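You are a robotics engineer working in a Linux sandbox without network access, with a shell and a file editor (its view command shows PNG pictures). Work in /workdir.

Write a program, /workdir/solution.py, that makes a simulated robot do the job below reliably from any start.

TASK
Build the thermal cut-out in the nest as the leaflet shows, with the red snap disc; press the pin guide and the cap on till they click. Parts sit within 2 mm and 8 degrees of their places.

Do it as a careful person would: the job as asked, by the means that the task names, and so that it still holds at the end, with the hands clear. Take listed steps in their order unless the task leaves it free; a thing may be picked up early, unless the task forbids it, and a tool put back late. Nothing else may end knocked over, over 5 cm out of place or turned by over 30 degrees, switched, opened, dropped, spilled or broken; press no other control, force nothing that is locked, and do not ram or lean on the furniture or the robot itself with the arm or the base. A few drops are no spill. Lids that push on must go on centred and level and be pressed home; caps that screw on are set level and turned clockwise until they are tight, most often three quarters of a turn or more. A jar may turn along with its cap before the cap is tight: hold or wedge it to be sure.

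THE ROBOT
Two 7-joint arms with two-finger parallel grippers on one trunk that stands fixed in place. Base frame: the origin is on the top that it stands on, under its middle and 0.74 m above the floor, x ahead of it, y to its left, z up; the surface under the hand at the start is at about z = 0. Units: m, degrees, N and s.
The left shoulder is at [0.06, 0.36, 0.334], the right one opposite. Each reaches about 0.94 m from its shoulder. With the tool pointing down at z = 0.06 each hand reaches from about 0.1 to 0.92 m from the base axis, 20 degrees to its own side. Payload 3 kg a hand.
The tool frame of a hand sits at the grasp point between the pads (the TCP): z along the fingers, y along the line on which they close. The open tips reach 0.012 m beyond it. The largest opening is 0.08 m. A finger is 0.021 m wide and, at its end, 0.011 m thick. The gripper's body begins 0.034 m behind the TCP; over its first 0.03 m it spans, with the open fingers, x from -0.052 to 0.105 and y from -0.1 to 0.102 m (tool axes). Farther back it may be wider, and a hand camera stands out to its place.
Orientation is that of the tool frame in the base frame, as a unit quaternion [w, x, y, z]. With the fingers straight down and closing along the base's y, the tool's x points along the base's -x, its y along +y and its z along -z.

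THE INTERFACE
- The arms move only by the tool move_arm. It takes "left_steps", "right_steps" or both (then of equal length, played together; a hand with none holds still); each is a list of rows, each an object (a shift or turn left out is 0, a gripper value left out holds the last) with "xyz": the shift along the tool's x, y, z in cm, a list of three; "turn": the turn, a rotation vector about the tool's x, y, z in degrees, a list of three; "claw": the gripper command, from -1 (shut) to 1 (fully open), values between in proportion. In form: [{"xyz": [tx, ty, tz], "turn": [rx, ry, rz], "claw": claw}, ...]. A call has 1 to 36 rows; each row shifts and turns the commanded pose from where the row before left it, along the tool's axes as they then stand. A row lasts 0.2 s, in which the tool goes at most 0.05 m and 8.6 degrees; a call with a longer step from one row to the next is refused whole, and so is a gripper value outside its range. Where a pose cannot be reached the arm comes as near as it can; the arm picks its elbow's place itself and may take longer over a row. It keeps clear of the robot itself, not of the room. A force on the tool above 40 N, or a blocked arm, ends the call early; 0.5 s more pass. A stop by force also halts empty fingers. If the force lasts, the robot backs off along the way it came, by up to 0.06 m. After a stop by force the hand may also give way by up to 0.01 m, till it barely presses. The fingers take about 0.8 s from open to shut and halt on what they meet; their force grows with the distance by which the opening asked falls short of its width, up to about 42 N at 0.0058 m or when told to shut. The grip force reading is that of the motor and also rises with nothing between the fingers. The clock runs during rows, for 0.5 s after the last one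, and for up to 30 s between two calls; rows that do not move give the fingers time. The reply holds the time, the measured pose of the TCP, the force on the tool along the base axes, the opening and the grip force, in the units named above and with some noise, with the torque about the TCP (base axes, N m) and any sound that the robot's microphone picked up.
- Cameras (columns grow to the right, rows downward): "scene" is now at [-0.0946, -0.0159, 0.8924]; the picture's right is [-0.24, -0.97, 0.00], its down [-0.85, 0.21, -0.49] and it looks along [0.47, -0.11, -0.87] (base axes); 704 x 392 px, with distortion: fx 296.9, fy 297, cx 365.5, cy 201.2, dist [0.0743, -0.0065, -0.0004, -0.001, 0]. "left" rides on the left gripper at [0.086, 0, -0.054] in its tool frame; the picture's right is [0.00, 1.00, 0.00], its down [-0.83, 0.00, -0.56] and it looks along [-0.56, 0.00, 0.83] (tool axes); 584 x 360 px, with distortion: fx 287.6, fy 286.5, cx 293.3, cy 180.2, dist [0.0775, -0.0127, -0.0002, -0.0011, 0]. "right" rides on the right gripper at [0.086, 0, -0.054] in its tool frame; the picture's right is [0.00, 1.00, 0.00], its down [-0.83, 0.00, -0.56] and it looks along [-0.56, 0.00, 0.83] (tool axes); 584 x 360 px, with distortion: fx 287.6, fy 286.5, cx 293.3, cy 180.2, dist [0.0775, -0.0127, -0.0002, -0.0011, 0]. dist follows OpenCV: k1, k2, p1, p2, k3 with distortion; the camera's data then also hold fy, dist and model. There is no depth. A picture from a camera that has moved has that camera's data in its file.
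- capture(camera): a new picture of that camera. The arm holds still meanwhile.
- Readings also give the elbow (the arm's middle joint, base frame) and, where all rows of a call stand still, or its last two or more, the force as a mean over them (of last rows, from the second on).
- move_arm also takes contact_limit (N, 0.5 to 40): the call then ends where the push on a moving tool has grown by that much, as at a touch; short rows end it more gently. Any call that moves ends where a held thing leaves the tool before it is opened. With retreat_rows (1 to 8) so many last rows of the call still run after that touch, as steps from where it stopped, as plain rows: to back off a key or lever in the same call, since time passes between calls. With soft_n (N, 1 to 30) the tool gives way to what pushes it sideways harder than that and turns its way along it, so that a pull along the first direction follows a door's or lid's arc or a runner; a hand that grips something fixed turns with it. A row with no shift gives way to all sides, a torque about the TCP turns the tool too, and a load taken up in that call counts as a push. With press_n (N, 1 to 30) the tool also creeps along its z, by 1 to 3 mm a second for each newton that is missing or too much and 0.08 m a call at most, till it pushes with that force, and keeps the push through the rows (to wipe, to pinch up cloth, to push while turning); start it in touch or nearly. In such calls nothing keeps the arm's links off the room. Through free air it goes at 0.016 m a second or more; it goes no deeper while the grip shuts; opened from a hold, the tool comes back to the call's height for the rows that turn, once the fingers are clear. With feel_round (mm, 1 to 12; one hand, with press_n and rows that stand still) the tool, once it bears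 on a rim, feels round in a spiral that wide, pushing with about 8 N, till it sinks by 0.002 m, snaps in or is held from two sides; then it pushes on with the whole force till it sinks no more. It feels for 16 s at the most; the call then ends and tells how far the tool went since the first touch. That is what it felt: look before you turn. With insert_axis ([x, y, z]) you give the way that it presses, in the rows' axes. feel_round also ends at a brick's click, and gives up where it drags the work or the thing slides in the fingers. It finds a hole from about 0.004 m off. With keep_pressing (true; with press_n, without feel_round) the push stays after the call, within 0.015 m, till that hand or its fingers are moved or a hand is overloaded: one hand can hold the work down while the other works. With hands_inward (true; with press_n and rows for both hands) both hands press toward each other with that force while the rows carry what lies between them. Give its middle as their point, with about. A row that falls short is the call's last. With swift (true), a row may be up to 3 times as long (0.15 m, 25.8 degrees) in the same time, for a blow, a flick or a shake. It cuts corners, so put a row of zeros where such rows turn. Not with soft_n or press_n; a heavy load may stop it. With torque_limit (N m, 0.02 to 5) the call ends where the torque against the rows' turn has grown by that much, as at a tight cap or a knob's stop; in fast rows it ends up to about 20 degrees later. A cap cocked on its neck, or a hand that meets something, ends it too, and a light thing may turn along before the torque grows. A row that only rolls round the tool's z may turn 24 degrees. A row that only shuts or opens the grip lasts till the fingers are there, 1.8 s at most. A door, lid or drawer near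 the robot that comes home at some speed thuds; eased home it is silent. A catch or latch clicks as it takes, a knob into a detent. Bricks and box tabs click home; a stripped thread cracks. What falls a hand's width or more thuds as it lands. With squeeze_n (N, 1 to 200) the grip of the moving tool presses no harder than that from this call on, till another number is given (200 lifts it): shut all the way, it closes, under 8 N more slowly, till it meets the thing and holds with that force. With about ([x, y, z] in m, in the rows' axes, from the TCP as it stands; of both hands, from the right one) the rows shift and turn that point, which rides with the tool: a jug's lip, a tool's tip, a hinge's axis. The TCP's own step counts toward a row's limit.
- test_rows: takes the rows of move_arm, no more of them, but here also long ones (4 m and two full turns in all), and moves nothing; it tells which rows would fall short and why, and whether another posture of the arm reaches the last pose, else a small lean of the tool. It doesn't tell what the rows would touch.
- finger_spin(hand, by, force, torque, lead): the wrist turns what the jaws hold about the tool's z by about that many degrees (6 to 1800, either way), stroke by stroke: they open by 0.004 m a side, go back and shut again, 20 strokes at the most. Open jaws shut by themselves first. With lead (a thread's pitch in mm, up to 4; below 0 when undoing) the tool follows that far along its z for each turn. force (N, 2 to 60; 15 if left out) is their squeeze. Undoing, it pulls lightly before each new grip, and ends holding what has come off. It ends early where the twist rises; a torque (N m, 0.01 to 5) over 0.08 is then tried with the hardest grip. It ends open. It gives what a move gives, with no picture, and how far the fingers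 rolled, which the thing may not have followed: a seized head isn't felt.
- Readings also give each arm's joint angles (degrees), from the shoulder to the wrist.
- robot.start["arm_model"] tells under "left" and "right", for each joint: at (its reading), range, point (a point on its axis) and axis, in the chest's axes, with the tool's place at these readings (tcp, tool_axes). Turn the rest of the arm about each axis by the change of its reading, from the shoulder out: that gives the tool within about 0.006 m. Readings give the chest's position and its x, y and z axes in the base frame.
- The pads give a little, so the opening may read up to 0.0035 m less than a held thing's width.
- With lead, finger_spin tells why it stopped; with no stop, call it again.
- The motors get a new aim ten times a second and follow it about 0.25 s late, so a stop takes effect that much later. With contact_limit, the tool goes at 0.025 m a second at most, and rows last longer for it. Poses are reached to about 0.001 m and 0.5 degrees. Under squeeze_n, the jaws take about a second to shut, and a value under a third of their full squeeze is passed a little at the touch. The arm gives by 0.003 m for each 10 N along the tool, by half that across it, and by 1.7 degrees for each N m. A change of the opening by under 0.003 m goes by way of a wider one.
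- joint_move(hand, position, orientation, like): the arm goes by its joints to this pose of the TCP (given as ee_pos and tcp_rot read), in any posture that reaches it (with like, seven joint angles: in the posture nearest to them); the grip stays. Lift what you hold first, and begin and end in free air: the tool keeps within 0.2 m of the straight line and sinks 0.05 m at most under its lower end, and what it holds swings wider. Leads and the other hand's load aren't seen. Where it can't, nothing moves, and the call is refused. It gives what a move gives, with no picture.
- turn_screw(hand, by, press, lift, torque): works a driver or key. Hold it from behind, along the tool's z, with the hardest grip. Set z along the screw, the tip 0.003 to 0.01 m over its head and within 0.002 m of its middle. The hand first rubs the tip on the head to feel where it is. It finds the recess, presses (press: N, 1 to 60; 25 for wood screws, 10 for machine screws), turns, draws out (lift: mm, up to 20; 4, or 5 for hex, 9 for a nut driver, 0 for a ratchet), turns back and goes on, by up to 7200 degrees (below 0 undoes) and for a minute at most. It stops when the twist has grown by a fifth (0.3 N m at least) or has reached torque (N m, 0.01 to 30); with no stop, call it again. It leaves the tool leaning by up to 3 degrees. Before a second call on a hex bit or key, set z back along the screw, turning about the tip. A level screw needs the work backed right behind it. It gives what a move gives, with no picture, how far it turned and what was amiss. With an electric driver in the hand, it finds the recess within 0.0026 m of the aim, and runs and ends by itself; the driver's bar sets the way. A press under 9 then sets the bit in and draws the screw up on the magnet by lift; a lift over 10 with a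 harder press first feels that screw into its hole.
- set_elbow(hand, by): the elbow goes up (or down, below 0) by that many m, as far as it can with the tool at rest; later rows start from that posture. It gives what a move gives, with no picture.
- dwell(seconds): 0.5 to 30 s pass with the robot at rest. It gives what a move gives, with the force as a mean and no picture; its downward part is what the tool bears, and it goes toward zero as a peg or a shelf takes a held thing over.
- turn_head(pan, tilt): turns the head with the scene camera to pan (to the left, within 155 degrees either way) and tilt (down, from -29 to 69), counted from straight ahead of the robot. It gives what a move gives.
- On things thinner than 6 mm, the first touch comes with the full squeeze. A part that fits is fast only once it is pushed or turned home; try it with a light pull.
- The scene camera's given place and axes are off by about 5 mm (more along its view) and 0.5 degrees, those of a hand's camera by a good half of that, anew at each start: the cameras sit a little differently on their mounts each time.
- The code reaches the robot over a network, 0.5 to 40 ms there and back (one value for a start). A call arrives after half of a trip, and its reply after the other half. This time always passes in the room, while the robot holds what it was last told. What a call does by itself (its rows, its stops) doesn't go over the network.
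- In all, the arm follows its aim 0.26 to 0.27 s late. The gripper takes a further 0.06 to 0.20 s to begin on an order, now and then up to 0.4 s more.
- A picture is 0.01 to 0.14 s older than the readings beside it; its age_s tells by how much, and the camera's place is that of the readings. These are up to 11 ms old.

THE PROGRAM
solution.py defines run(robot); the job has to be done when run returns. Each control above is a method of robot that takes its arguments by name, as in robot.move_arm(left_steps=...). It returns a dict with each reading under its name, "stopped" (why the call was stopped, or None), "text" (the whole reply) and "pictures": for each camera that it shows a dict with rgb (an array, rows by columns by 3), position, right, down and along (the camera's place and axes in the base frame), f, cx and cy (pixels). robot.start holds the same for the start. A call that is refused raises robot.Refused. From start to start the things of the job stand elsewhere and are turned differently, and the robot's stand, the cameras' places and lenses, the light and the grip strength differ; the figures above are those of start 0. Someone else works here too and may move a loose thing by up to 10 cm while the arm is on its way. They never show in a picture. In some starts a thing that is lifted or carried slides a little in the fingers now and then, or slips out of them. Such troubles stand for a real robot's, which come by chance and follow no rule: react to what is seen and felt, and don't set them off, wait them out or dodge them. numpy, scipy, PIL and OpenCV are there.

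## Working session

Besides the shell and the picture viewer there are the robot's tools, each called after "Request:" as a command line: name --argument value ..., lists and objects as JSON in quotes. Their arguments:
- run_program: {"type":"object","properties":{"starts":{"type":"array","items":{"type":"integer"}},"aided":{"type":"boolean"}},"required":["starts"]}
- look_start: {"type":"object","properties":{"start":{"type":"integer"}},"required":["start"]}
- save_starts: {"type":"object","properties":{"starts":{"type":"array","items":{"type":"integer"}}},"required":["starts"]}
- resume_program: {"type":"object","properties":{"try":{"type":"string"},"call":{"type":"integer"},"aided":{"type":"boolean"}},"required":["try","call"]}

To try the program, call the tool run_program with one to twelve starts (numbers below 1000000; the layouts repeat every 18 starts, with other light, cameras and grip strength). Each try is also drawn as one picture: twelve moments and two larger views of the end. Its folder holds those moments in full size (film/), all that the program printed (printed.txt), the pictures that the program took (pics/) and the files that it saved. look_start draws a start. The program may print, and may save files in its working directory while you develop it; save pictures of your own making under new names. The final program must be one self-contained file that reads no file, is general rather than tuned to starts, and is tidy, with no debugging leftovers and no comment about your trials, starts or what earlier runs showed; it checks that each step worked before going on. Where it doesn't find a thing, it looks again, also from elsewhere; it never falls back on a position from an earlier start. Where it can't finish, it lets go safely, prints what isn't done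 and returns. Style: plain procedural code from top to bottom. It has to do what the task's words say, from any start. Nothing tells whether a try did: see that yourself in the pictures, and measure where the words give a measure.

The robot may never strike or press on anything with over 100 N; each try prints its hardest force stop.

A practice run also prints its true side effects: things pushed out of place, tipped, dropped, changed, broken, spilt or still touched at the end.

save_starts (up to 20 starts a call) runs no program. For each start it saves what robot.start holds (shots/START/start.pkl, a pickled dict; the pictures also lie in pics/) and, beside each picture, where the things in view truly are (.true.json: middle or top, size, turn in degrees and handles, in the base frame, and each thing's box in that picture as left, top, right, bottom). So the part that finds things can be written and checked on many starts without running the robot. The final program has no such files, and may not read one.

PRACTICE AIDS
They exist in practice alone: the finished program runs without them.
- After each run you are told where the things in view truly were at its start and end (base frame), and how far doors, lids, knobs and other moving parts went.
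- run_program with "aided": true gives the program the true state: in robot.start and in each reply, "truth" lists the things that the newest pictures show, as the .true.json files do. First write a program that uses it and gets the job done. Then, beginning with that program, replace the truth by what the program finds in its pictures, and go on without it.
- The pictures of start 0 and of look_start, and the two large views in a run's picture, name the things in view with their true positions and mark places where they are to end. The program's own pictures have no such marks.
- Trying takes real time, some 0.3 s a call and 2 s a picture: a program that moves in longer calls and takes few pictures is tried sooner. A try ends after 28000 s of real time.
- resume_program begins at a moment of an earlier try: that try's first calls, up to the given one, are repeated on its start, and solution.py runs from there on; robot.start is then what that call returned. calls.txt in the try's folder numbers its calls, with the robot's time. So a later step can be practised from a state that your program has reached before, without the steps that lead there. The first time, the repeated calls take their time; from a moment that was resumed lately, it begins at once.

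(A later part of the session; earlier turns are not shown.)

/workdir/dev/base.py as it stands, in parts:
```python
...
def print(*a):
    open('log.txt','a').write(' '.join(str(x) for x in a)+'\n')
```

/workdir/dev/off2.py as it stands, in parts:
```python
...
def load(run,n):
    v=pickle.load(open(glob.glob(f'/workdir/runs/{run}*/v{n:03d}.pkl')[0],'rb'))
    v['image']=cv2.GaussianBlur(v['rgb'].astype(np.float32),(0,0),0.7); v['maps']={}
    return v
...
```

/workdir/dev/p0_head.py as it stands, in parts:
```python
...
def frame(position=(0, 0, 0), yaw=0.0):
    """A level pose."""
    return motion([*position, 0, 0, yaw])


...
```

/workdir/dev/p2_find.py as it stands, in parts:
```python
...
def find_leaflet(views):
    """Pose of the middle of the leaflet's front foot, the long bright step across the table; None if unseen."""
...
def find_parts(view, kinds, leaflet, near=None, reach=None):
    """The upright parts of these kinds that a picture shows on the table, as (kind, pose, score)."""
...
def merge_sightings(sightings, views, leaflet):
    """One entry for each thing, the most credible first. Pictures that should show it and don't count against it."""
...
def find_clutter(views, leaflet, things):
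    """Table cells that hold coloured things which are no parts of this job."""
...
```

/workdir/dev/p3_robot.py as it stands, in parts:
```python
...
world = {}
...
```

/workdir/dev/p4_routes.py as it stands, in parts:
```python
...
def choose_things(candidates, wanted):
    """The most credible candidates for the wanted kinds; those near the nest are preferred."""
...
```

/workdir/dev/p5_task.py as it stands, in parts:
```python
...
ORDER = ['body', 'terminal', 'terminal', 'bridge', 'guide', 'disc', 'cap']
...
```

```bash
cd /workdir; cat runs/013_start0/log.txt | grep -v "stopped in row" | cut -c1-200
```

```text
[24 22s] survey [('nest', [303.0, -140.0, -90.0], 0.58)]
[43 56s] calibrated left 4 [ 85.     1.35 -57.1  -27.22 -26.74  86.95] [ 300.01 -139.74    0.    -89.93    0.  ] 0.61
[62 83s] calibrated right 4 [ 89.96  -0.5  -53.13 -27.03 -26.6   86.97] [ 299.92 -139.83    0.    -89.95    0.  ] 0.64
[84 106s] survey [('disc', [430.0, -4.0, -0.0], 0.68), ('bridge', [222.0, -82.0, 98.0], 0.67), ('spare disc', [420.0, -179.0, -0.0], 0.64), ('cap', [448.0, -69.0, -0.0], 0.63), ('body', [279.0, 80.0, 
[86 106s] plan body right grip yaw 72.73 place yaw 90.05 cost 0.51
[91 140s]    seen body [279.46  78.51   0.    72.83   0.  ] moved 1.08 score 0.71
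[95 153s] hover body [279.84  79.23   0.    72.8    0.  ] [ 0.79 -0.15  0.    0.    0.   -0.04] 0.70
[96 154s]    settled 0 [ 0.19 -0.31 -0.4  -0.09 -0.07 -0.04]
[100 158s]    settled 2 [ 0.12  0.13 -0.1  -0.07  0.09 -0.04]
[103 161s] gripped body opening 38.60 in hand [ 0.6  -0.15  0.2  -0.32 -0.05  0.08] 0.56 [-0.7, -0.8, 0.0]
[103 161s]    free fit [-0.88  0.01  0.65 -0.41 -0.03 -0.05]
[108 166s] held body opening 38.60 [ 0.01  0.02 -0.   -0.   -0.    0.05] 0.62
[108 166s]    free fit [-0.65  0.04  0.61 -0.04  0.15  0.03]
[108 166s] carrier [-0.06  0.16  0.    0.    0.    0.  ] 0.70
[112 170s]    settled 3 [0.06 0.33 0.2  0.   0.05 0.24]
[113 171s] lowered [0. 0.] [ 0.04  0.49 -3.9  -0.08 -0.13 -0.24] [0.2, 0.7, -2.0]
[114 173s] lowered [0. 0.] [-0.06  0.36  0.2  -0.   -0.05 -0.24] [-0.7, -0.1, -0.2]
[119 178s] placed body [ 299.51 -140.07   16.     90.27    0.  ] [-0.3   0.57  0.    0.    0.    0.21] 0.76
[119 178s]    free fit [-0.48 -0.02  0.52 -0.12  0.13 -0.03]
[123 182s] plan terminal left grip yaw -118.35 place yaw -89.73 cost 1.20
[128 190s]    seen terminal [ 184.49 -170.13    0.   -118.43    0.  ] moved 1.01 score 0.69
[132 196s] hover terminal [ 188.18 -171.41    0.   -114.      0.  ] [-0.64  3.86  0.    0.    0.    4.43] 0.03
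[134 196s] plan terminal left grip yaw -118.43 place yaw -89.73 cost 1.20
[143 210s] plan aside terminal right [ 367.   -186.15   13.6   147.96    0.  ] to [340.    20.17   0.    97.96   0.  ] cost 2.32 False
[148 218s]    seen terminal [ 367.4  -186.37    0.    148.31    0.  ] moved 0.46 score 0.76
[148 218s]    seen cap [448.18 -69.71   0.    -0.     0.  ] moved 0.51 score 0.73
[148 218s]    seen spare disc [ 420.4  -179.56    0.     -0.      0.  ] moved 0.58 score 0.76
[152 227s] hover terminal [ 367.2  -186.03    0.    148.02    0.  ] [ 0.35 -0.18  0.    0.    0.   -0.29] 0.78
[155 230s]    settled 2 [ 0.24  0.01  0.4  -0.03 -0.11 -0.07]
[157 232s]    settled 0 [ 0.02  0.03 -0.4  -0.03 -0.11 -0.07]
[160 234s] gripped terminal opening 11.00 in hand [ 0.29 -0.04  0.5   0.03 -0.11  0.05] 0.54 [-0.8, -1.1, 0.1]
[160 234s]    free fit [-0.03  0.05  0.18  0.47 -1.78  0.59]
[167 243s] plan terminal right grip yaw 97.96 place yaw 90.27 cost 0.46
[172 246s]    seen terminal [340.26  20.57   0.    98.41   0.  ] moved 0.48 score 0.80
[172 246s]    seen disc [430.16  -5.52   0.    -0.     0.  ] moved 1.08 score 0.82
[176 253s] hover terminal [340.29  20.42   0.    98.25   0.  ] [-0.15 -0.    0.    0.    0.   -0.16] 0.66
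[179 256s]    settled 2 [-0.18 -0.08  0.5   0.17 -0.15 -0.06]
[181 258s]    settled 0 [ 0.2   0.08  0.    0.17 -0.15 -0.06]
[184 261s] gripped terminal opening 10.50 in hand [-0.27 -0.14  0.07 -0.17 -0.15 -0.04] 0.67 [0.0, -0.4, -0.1]
[184 261s]    free fit [-1.53 -0.    0.94  0.13  1.23  0.06]
[189 265s] held terminal opening 10.50 [ 0.81 -0.01 -0.   -0.   -0.    0.37] 0.60
[189 265s]    free fit [ 0.06  0.05 -0.15  0.6   0.44  0.21]
[189 265s] carrier [-0.14 -0.13  0.    0.    0.   -0.05] 0.63
[196 272s]    settled 5 [ 0.51  0.62 -0.8  -0.09 -0.09  0.19]
[197 276s] lowered [0. 0.] [-0.31  0.28  0.    0.09 -0.07 -0.19] [-0.7, 0.3, 0.1]
[202 281s] placed terminal [ 299.07 -119.17   22.     89.4     0.  ] [-0.46  0.49  0.    0.    0.   -0.81] 0.63
[202 281s]    free fit [ 0.46  0.01 -0.34  0.08 -1.26 -0.09]
[224 304s] survey [('disc', [430.0, -5.0, -0.0], 0.68), ('bridge', [222.0, -82.0, 98.0], 0.66), ('spare disc', [420.0, -180.0, -0.0], 0.64), ('cap', [448.0, -70.0, -0.0], 0.63), ('guide', [431.0, -342
[228 324s] plan terminal left grip yaw -177.08 place yaw -89.73 cost 0.93
[233 333s]    seen terminal [160.64 -99.4    0.   179.92   0.  ] moved 0.09 score 0.66
[237 340s] hover terminal [ 160.39  -99.4     0.   -179.98    0.  ] [ 0.25 -0.    0.    0.    0.    0.11] 0.67
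[240 343s]    settled 2 [ 0.09  0.21  0.2   0.   -0.11  0.2 ]
[244 348s]    settled 2 [-0.21 -0.1  -0.2   0.   -0.11  0.09]
[247 350s] gripped terminal opening 10.70 in hand [ 0.42 -0.27  0.28  0.   -0.11 -0.23] 0.53 [0.2, -0.1, 0.6]
[247 350s]    free fit [-1.37  0.03  0.56 -0.12  3.04  0.12]
[252 356s] held terminal opening 10.70 [-0.09  0.07  0.   -0.    0.   -0.  ] 0.51
[252 356s]    free fit [ 2.31 -0.15 -1.38 -0.13 -3.71  0.73]
[252 356s] carrier [-0.55  0.12  0.    0.    0.   -0.04] 0.60
[253 357s]    settled 0 [ 0.18 -0.32 -0.3   0.16  0.12 -0.3 ]
[254 361s] lowered [0. 0.] [-0.58  0.52 -0.1  -0.16 -0.12  0.3 ] [0.1, 1.2, 0.2]
[259 367s] placed terminal [ 300.29 -162.38   22.    -89.31    0.  ] [0.26 0.81 0.   0.   0.   0.47] 0.57
[259 367s]    free fit [ 1.27 -0.04 -0.82 -0.11 -3.29 -0.04]
[262 371s]    test right right hand would fall short: row 3 (row 3: the arm would meet the robot's body; short by 0.02 m and 4.0 degrees; another posture of the arm reaches the last pose)
[263 371s]    test right right hand would fall short: row 5 (row 5: the arm would meet the robot's body; short by 0.021 m and 0.0 degrees; another posture of the arm reaches the last pose)
[265 371s] plan bridge right grip yaw 98.11 place yaw 90.27 cost 1.52
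[270 378s]    seen bridge [221.72 -82.28   0.   -82.21   0.  ] moved 0.65 score 0.82
[274 386s] hover bridge [221.88 -82.04   0.    98.28   0.  ] [ 0.22 -0.19  0.    0.    0.    0.48] 0.73
[276 387s]    settled 1 [ 0.46 -0.12 -0.   -0.01  0.16  0.16]
[279 391s]    settled 1 [ 0.07 -0.18 -0.1  -0.01  0.16  0.16]
[282 393s] gripped bridge opening 6.30 in hand [ 0.04 -0.36 -0.    0.01  0.16 -1.67] 0.73 [0.9, 0.4, 0.2]
[282 393s]    free fit [-0.76 -0.04  0.87 -0.68 -0.93 -0.12]
[287 397s] held bridge opening 6.30 [ 0.08  0.31  0.   -0.    0.    1.11] 0.71
[287 397s]    free fit [-1.19 -0.11  0.85 -0.39  0.93 -0.46]
[287 397s] carrier [-0.14 -0.12  0.    0.    0.    0.05] 0.66
[291 401s]    settled 3 [-0.3   0.01  0.1   0.25  0.08  0.01]
[292 404s] lowered [0. 0.] [ 0.01 -0.51 -0.3  -0.25 -0.08 -0.09] [0.1, 0.2, 1.4]
[297 409s] placed bridge [ 299.55 -140.79   28.     89.27    0.  ] [-0.57  0.09  0.    0.    0.   -1.05] 0.67
[297 409s]    free fit [ 0.42  0.13 -0.66  1.03  0.23  0.18]
[299 409s] plan guide right grip yaw 83.69 place yaw 90.27 cost 2.03
[304 414s]    seen guide [ 431.72 -342.04    0.     83.5     0.  ] moved 0.24 score 0.75
[304 414s]    seen spare disc [ 420.16 -179.53    0.     -0.      0.  ] moved 0.37 score 0.86
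[308 422s] hover guide [ 431.65 -341.42    0.     83.28    0.  ] [ 0.61  0.14  0.    0.    0.   -0.22] 0.72
[311 425s]    settled 2 [ 0.13  0.04  0.4   0.16 -0.01 -0.25]
[313 428s]    settled 0 [ 0.31 -0.09 -0.4   0.16 -0.01 -0.17]
[316 430s] gripped guide opening 38.60 in hand [ 0.03 -0.18  0.5  -0.16 -0.01 -0.06] 0.61 [0.1, -0.2, 0.3]
[316 430s]    free fit [-0.89  0.02  0.59  0.08  0.27  0.35]
[321 435s] held guide opening 38.60 [-0.02 -0.01  0.    0.   -0.    0.2 ] 0.67
[321 435s]    free fit [-0.66  0.03  0.45  0.13  0.18  0.19]
[321 435s] carrier [-0.25 -0.47  0.    0.    0.   -0.37] 0.64
[322 436s]    settled 0 [ 0.03 -0.14 -0.3   0.16 -0.15  0.08]
[323 439s]    sound: heard snap
[323 439s] lowered [0. 0.] [-0.43  0.24 -1.3  -0.16  0.15 -0.08] [-0.5, 1.1, -0.5]
[324 441s] pressed 8 [ 0.49 -0.12  0.2   0.16  0.15  0.08] [-0.4, -0.1, 5.4] []
[325 444s] pressed 15 [ 0.61 -0.44  0.1   0.08  0.07  0.08] [-2.1, -1.7, 15.5] []
[326 446s] pressed 22 [ 0.83 -0.46  0.    0.   -0.01  0.08] [-2.4, -0.5, 22.3] []
[327 449s] pressed 30 [ 1.   -0.78 -0.2  -0.08 -0.25  0.16] [-3.5, -1.2, 29.3] []
[332 455s] placed guide [ 300.69 -139.96   34.     89.81    0.  ] [ 0.35 -0.71  0.    0.    0.   -0.09] 0.75
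[332 455s]    free fit [-0.25 -0.01  0.25 -0.03  0.07  0.01]
[336 460s] plan disc left grip yaw -30.00 place yaw -120.19 cost 1.18
[341 466s]    seen disc [429.43  -5.56   0.    -0.     0.  ] moved 0.71 score 0.81
[341 466s]    seen cap [447.35 -69.46   0.    -0.     0.  ] moved 0.72 score 0.81
[345 470s] hover disc [430.53  -6.05   0.    -0.     0.  ] [ 1.1 -0.5  0.   0.   0.   0. ] 0.75
[350 475s]    settled 4 [ 0.06  0.36 -0.5  -0.11  0.03 -0.27]
[353 478s]    settled 1 [-0.23  0.07 -0.3  -0.11  0.03  0.34]
[356 480s] gripped disc opening 28.50 in hand [-0.04 -0.18  0.3   0.14  0.08 -0.34] 0.69 [0.3, -0.6, 0.4]
[356 480s]    free fit [ 0.86 -0.48 -0.67 -0.42 -0.96 -0.  ]
[361 486s] held disc opening 28.50 [-0.04  0.03 -0.   -0.    0.    0.  ] 0.79
[361 486s]    free fit [ 0.53 -0.33 -0.46 -0.21 -0.31 -0.  ]
[361 486s] carrier [-0.83  0.54  0.    0.    0.    0.32] 0.68
[368 494s]    settled 5 [ 0.78  0.64 -0.3  -0.08 -0.1  -0.31]
[369 496s] lowered [0. 0.] [ 0.16 -0.02  0.2   0.08  0.1   0.31] [0.1, -0.2, -0.2]
[374 501s] placed disc [ 300.06 -140.54   42.    -89.87    0.  ] [-0.26 -0.09  0.    0.    0.    0.  ] 0.79
[374 501s]    free fit [-0.83  0.52  1.13  0.11  0.03 -0.  ]
[378 506s] plan cap right grip yaw -0.00 place yaw 89.81 cost 1.09
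[383 512s]    seen cap [447.56 -69.9    0.    -0.     0.  ] moved 0.48 score 0.82
[383 512s]    seen spare disc [ 419.91 -180.27    0.     -0.      0.  ] moved 0.78 score 0.78
[387 516s] hover cap [447.58 -69.94   0.    -0.     0.  ] [ 0.02 -0.04  0.    0.    0.    0.  ] 0.76
[389 518s]    settled 1 [-0.38  0.26  0.7  -0.23  0.   -0.11]
[395 524s]    settled 4 [-0.08  0.26  0.4  -0.23  0.   -0.11]
[398 527s] gripped cap opening 39.40 in hand [ 1.03 -0.08 -0.3   0.23  0.    0.11] 0.55 [0.3, 0.1, -0.2]
[398 527s]    free fit [ 0.12  0.05  0.04 -0.21 -0.99 -0.01]
[403 533s] held cap opening 39.40 [ 0.    0.04  0.   -0.    0.   -0.  ] 0.58
[403 533s]    free fit [ 0.08  0.01  0.05  0.49 -0.69 -0.01]
[403 533s] carrier [0.29 0.43 0.   0.   0.   0.18] 0.72
[410 540s]    settled 5 [-0.29  0.53  0.2   0.07 -0.   -0.19]
[411 542s] lowered [0. 0.] [-0.2  -0.55 -4.2  -0.23  0.    0.19] [-0.1, 0.3, 1.0]
[412 544s]    sound: heard snap
[412 544s] pressed 8 [ 0.4  -0.61  0.1   0.07 -0.   -0.19] [-2.7, -2.5, 9.3] []
[413 547s] pressed 15 [ 0.6  -0.61 -0.    0.07 -0.   -0.19] [-3.9, -2.9, 15.6] []
[414 549s] pressed 22 [ 0.53 -0.45 -2.49 -0.1  -0.49  0.3 ] [-4.3, -0.5, 20.5] []
[415 552s] pressed 30 [ 0.81 -0.53 -3.39 -0.01 -0.4   0.3 ] [-7.1, -2.6, 30.7] []
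[420 558s] placed cap [ 300.61 -139.53   42.     89.98    0.  ] [ 0.14 -0.35  0.    0.    0.   -0.  ] 0.63
[420 558s]    free fit [ 0.27 -0.02 -0.08  0.26 -0.68 -0.  ]
```

View /workdir/runs/013_start0/film.png

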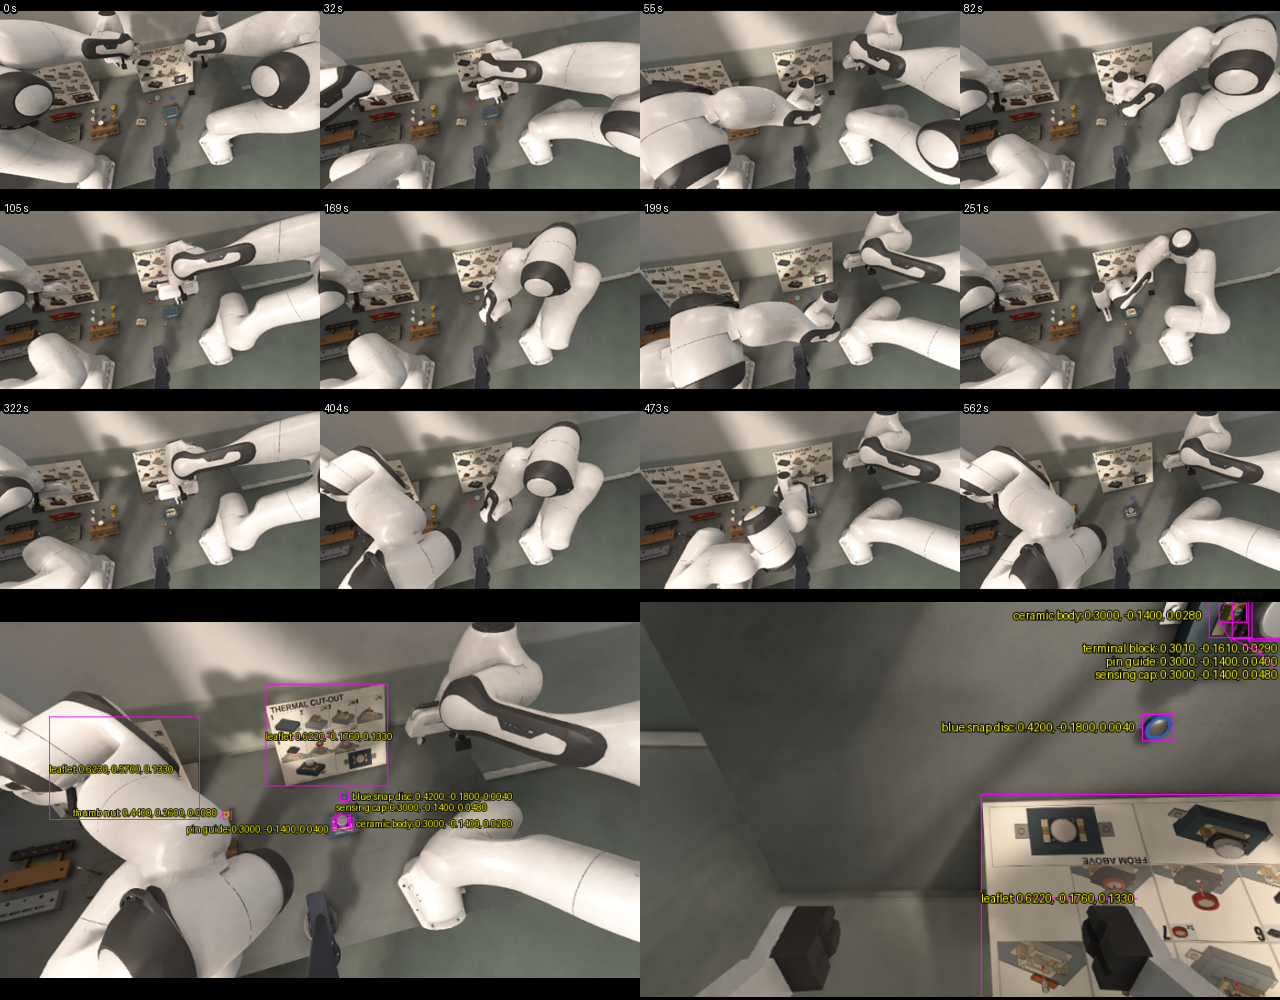

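```bash
cd /workdir
cat > dev/t8.py <<'E'
import sys,glob,pickle,cv2,numpy as np
run=sys.argv[1]; ims=[]
for n in map(int,sys.argv[2:]):
    v=pickle.load(open(glob.glob(f'/workdir/runs/{run}*/v{n:03d}.pkl')[0],'rb'))
    im=v['rgb'].copy()
    im=cv2.resize(im,(584,360))
    cv2.putText(im,str(n),(5,20),0,0.7,(255,255,0),2); ims.append(im)
while len(ims)%3: ims.append(0*ims[0])
cv2.imwrite('/workdir/m1.png',np.vstack([np.hstack(ims[i:i+3]) for i in range(0,len(ims),3)])[...,::-1])
E
ls runs/013_start0/v1[34]*.pkl; python3 dev/t8.py 013 139 287 297 321 332 361 374 403 420; grep -n -B1 -A1 "heard" runs/013_start0/replies.txt | head; sed -n '/^323 /,/^324 /p' runs/013_start0/replies.txt | cut -c1-200 | head -30
```

```text
runs/013_start0/v132.pkl
runs/013_start0/v139.pkl
runs/013_start0/v148.pkl
4956-head pan, tilt: [-13.7, 60.9]
4957:heard: snap
4958-stopped in row 9 (right hand): the force on the tool changed by as much as was asked; the commanded pose now lies on the row's line, as far along as the tool got
--
6560-head pan, tilt: [-13.7, 60.9]
6561:heard: snap
6562-413 move_arm {'right_steps': 10, 'press_n': 15}
323 move_arm {'right_steps': 9, 'contact_limit': 3}
time_s: 438.8
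left_ee_pos: [0.3593, 0.4206, 0.3313]
left_tcp_rot: [-0.002, -0.001, 1.0, 0.002]
left_wrist_force: [-0.3, 0.2, 0.0]
left_ft_torque: [0.01, -0.01, -0.01]
left_opening: 0.08
left_grip_force: 0.0
left_joint angles: [122.3, 59.0, -140.4, 156.4, 33.7, 78.1, -42.4]
left_elbow: [-0.0233, 0.1294, 0.5503]
right_ee_pos: [0.2996, -0.1399, 0.0504]
right_tcp_rot: [-0.003, -0.706, 0.708, 0.001]
right_wrist_force: [-0.5, 1.1, -0.5]
right_ft_torque: [0.0, -0.02, 0.0]
right_opening: 0.0386
right_grip_force: 42.1
right_joint angles: [70.9, 9.7, -19.7, 165.7, 32.0, 6.4, -70.2]
right_elbow: [0.1278, -0.246, 0.6303]
right joints allow a turn about the tool's z of: [220.0, -210.0]
chest position: [0.0001, 0.0, 0.334]
chest axes: [[1.0, 0.0, 0.0], [0.0, 1.0, 0.0], [0.0, 0.0, 1.0]]
head pan, tilt: [-13.7, 60.9]
heard: snap
stopped in row 9 (right hand): the force on the tool changed by as much as was asked; the commanded pose now lies on the row's line, as far along as the tool got
324 move_arm {'right_steps': 10, 'press_n': 8}
```

View /workdir/m1.png

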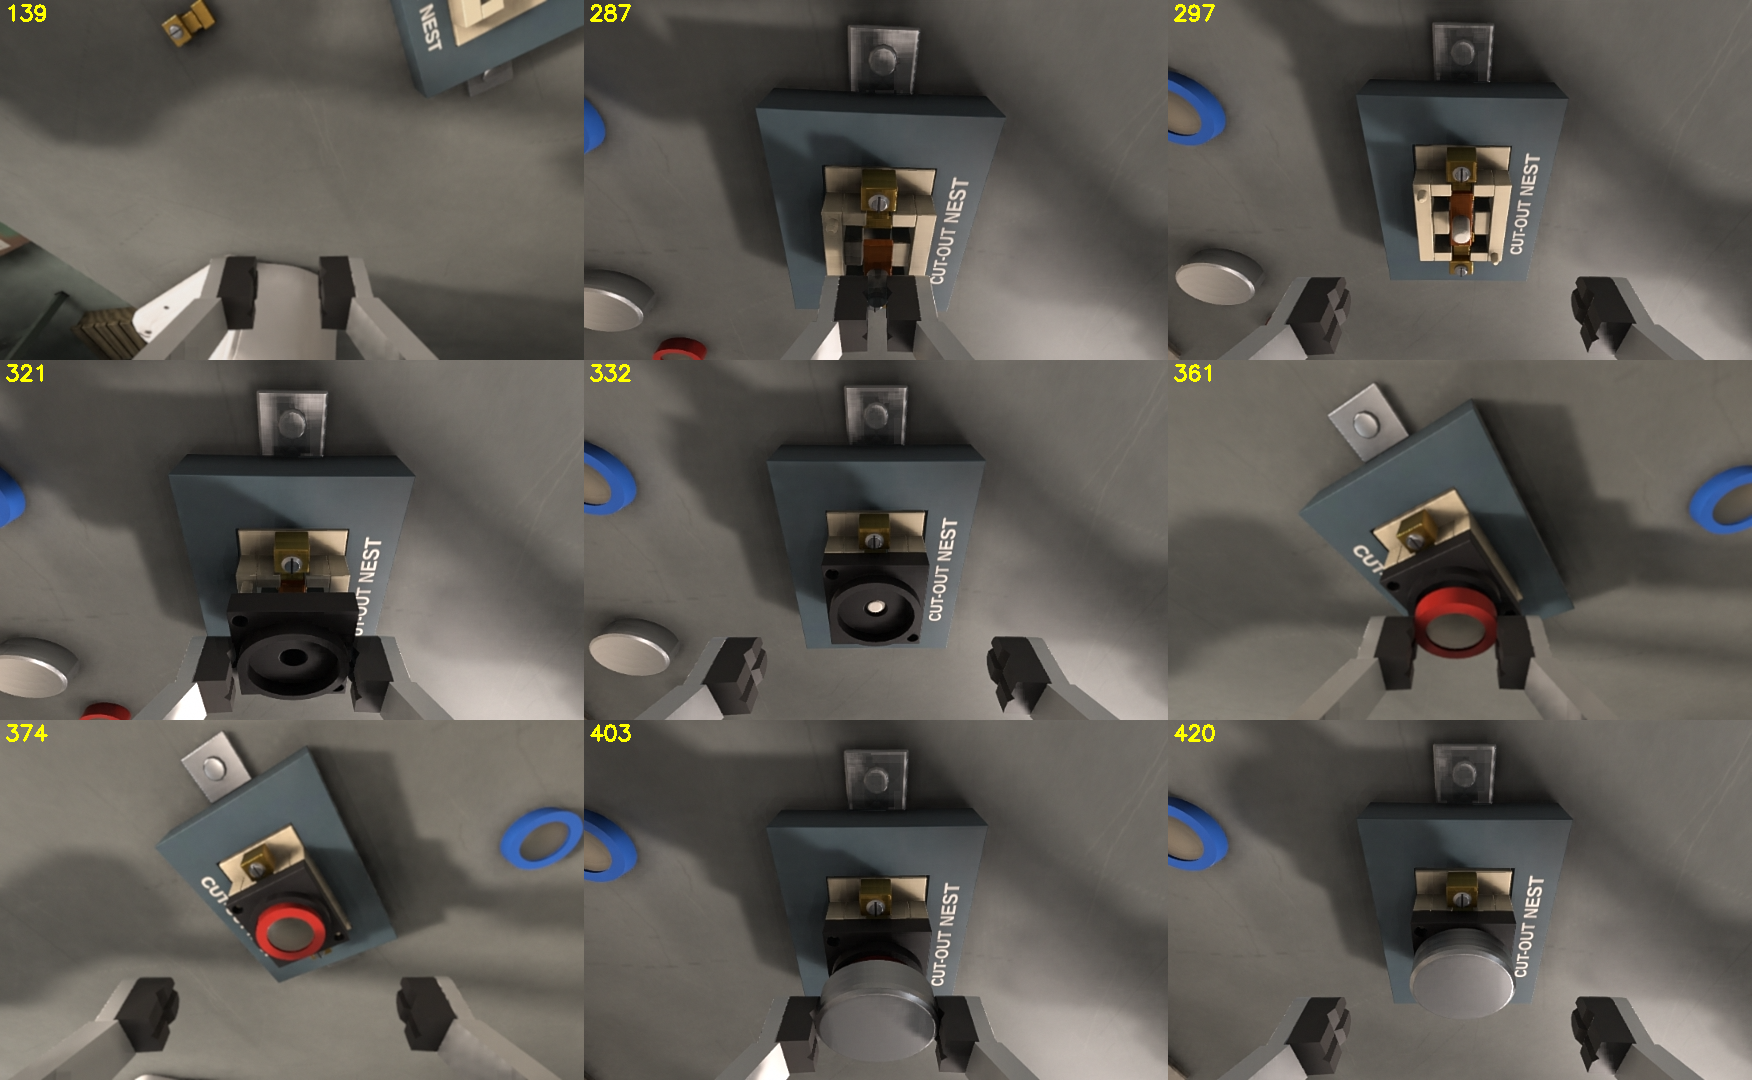

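```bash
cd /workdir; cat > dev/t9.py <<'E'
exec(open('dev/off2.py').read())
import cProfile,pstats
vs=[load('013',n) for n in (69,73,80,84)]
world.update(built=[{'kind':'nest','pose':frame((300,-140,0),90)}],mistaken=[])
def f():
    lf=find_leaflet(vs)
    s=[x for v in vs for x in find_parts(v,set(ORDER+['spare disc']),lf)]
    th=choose_things(merge_sightings(s,vs,lf),ORDER+['spare disc'])
    find_clutter(vs,lf,th)
    print([(t['kind'],round(t['credit'],2)) for t in th])
    print(find_parts(load('013',139),set(ORDER),lf,frame((184,-170,0)),150))
cProfile.run('f()','/tmp/p'); pstats.Stats('/tmp/p').sort_stats('cumtime').print_stats(22)
E
python3 dev/t9.py | cut -c1-150 | grep -v "^$"; echo $OMP_NUM_THREADS; python3 -c "import cv2;print(cv2.getNumThreads())"
```

```text
[('disc', 0.68), ('bridge', 0.67), ('spare disc', 0.64), ('cap', 0.63), ('body', 0.63), ('terminal', 0.56), ('terminal', 0.56), ('guide', 0.54)]
[]
Mon Dec 21 13:30:49 2026    /tmp/p
         1320431 function calls (1320393 primitive calls) in 24.857 seconds
   Ordered by: cumulative time
   List reduced from 258 to 22 due to restriction <22>
   ncalls  tottime  percall  cumtime  percall filename:lineno(function)
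        1    0.000    0.000   24.857   24.857 {built-in method builtins.exec}
        1    0.000    0.000   24.857   24.857 <string>:1(<module>)
        1    0.002    0.002   24.857   24.857 /workdir/dev/t9.py:5(f)
        5    0.009    0.002   20.911    4.182 p2_find:177(find_parts)
       58    0.003    0.000   17.001    0.293 p1_vision:187(locate)
       58    3.152    0.054   10.882    0.188 p1_vision:98(search)
     2288    0.311    0.000    7.287    0.003 p1_vision:65(visible_edges)
      136    0.028    0.000    6.116    0.045 p1_vision:168(refine)
      680    0.812    0.001    5.066    0.007 p1_vision:128(match_edges)
     2346    1.370    0.001    4.349    0.002 p1_vision:40(hidden)
    39823    3.928    0.000    3.928    0.000 {method 'reduce' of 'numpy.ufunc' objects}
     2407    0.866    0.000    2.984    0.001 p1_vision:52(behind_fingers)
       57    1.696    0.030    2.868    0.050 p2_find:89(covered_by_fixtures)
     2346    2.538    0.001    2.549    0.001 p0_head:95(inside)
    10139    0.960    0.000    2.465    0.000 p1_vision:18(project)
       13    0.039    0.003    2.288    0.176 p2_find:51(flatten)
        1    0.277    0.277    1.946    1.946 p2_find:67(find_leaflet)
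        1    0.010    0.010    1.934    1.934 p2_find:212(find_clutter)
       34    0.111    0.003    1.319    0.039 p2_find:118(likely_places)
    26018    1.125    0.000    1.141    0.000 p0_head:38(apply)
    24293    0.034    0.000    1.000    0.000 {method 'clip' of 'numpy.ndarray' objects}

2
```

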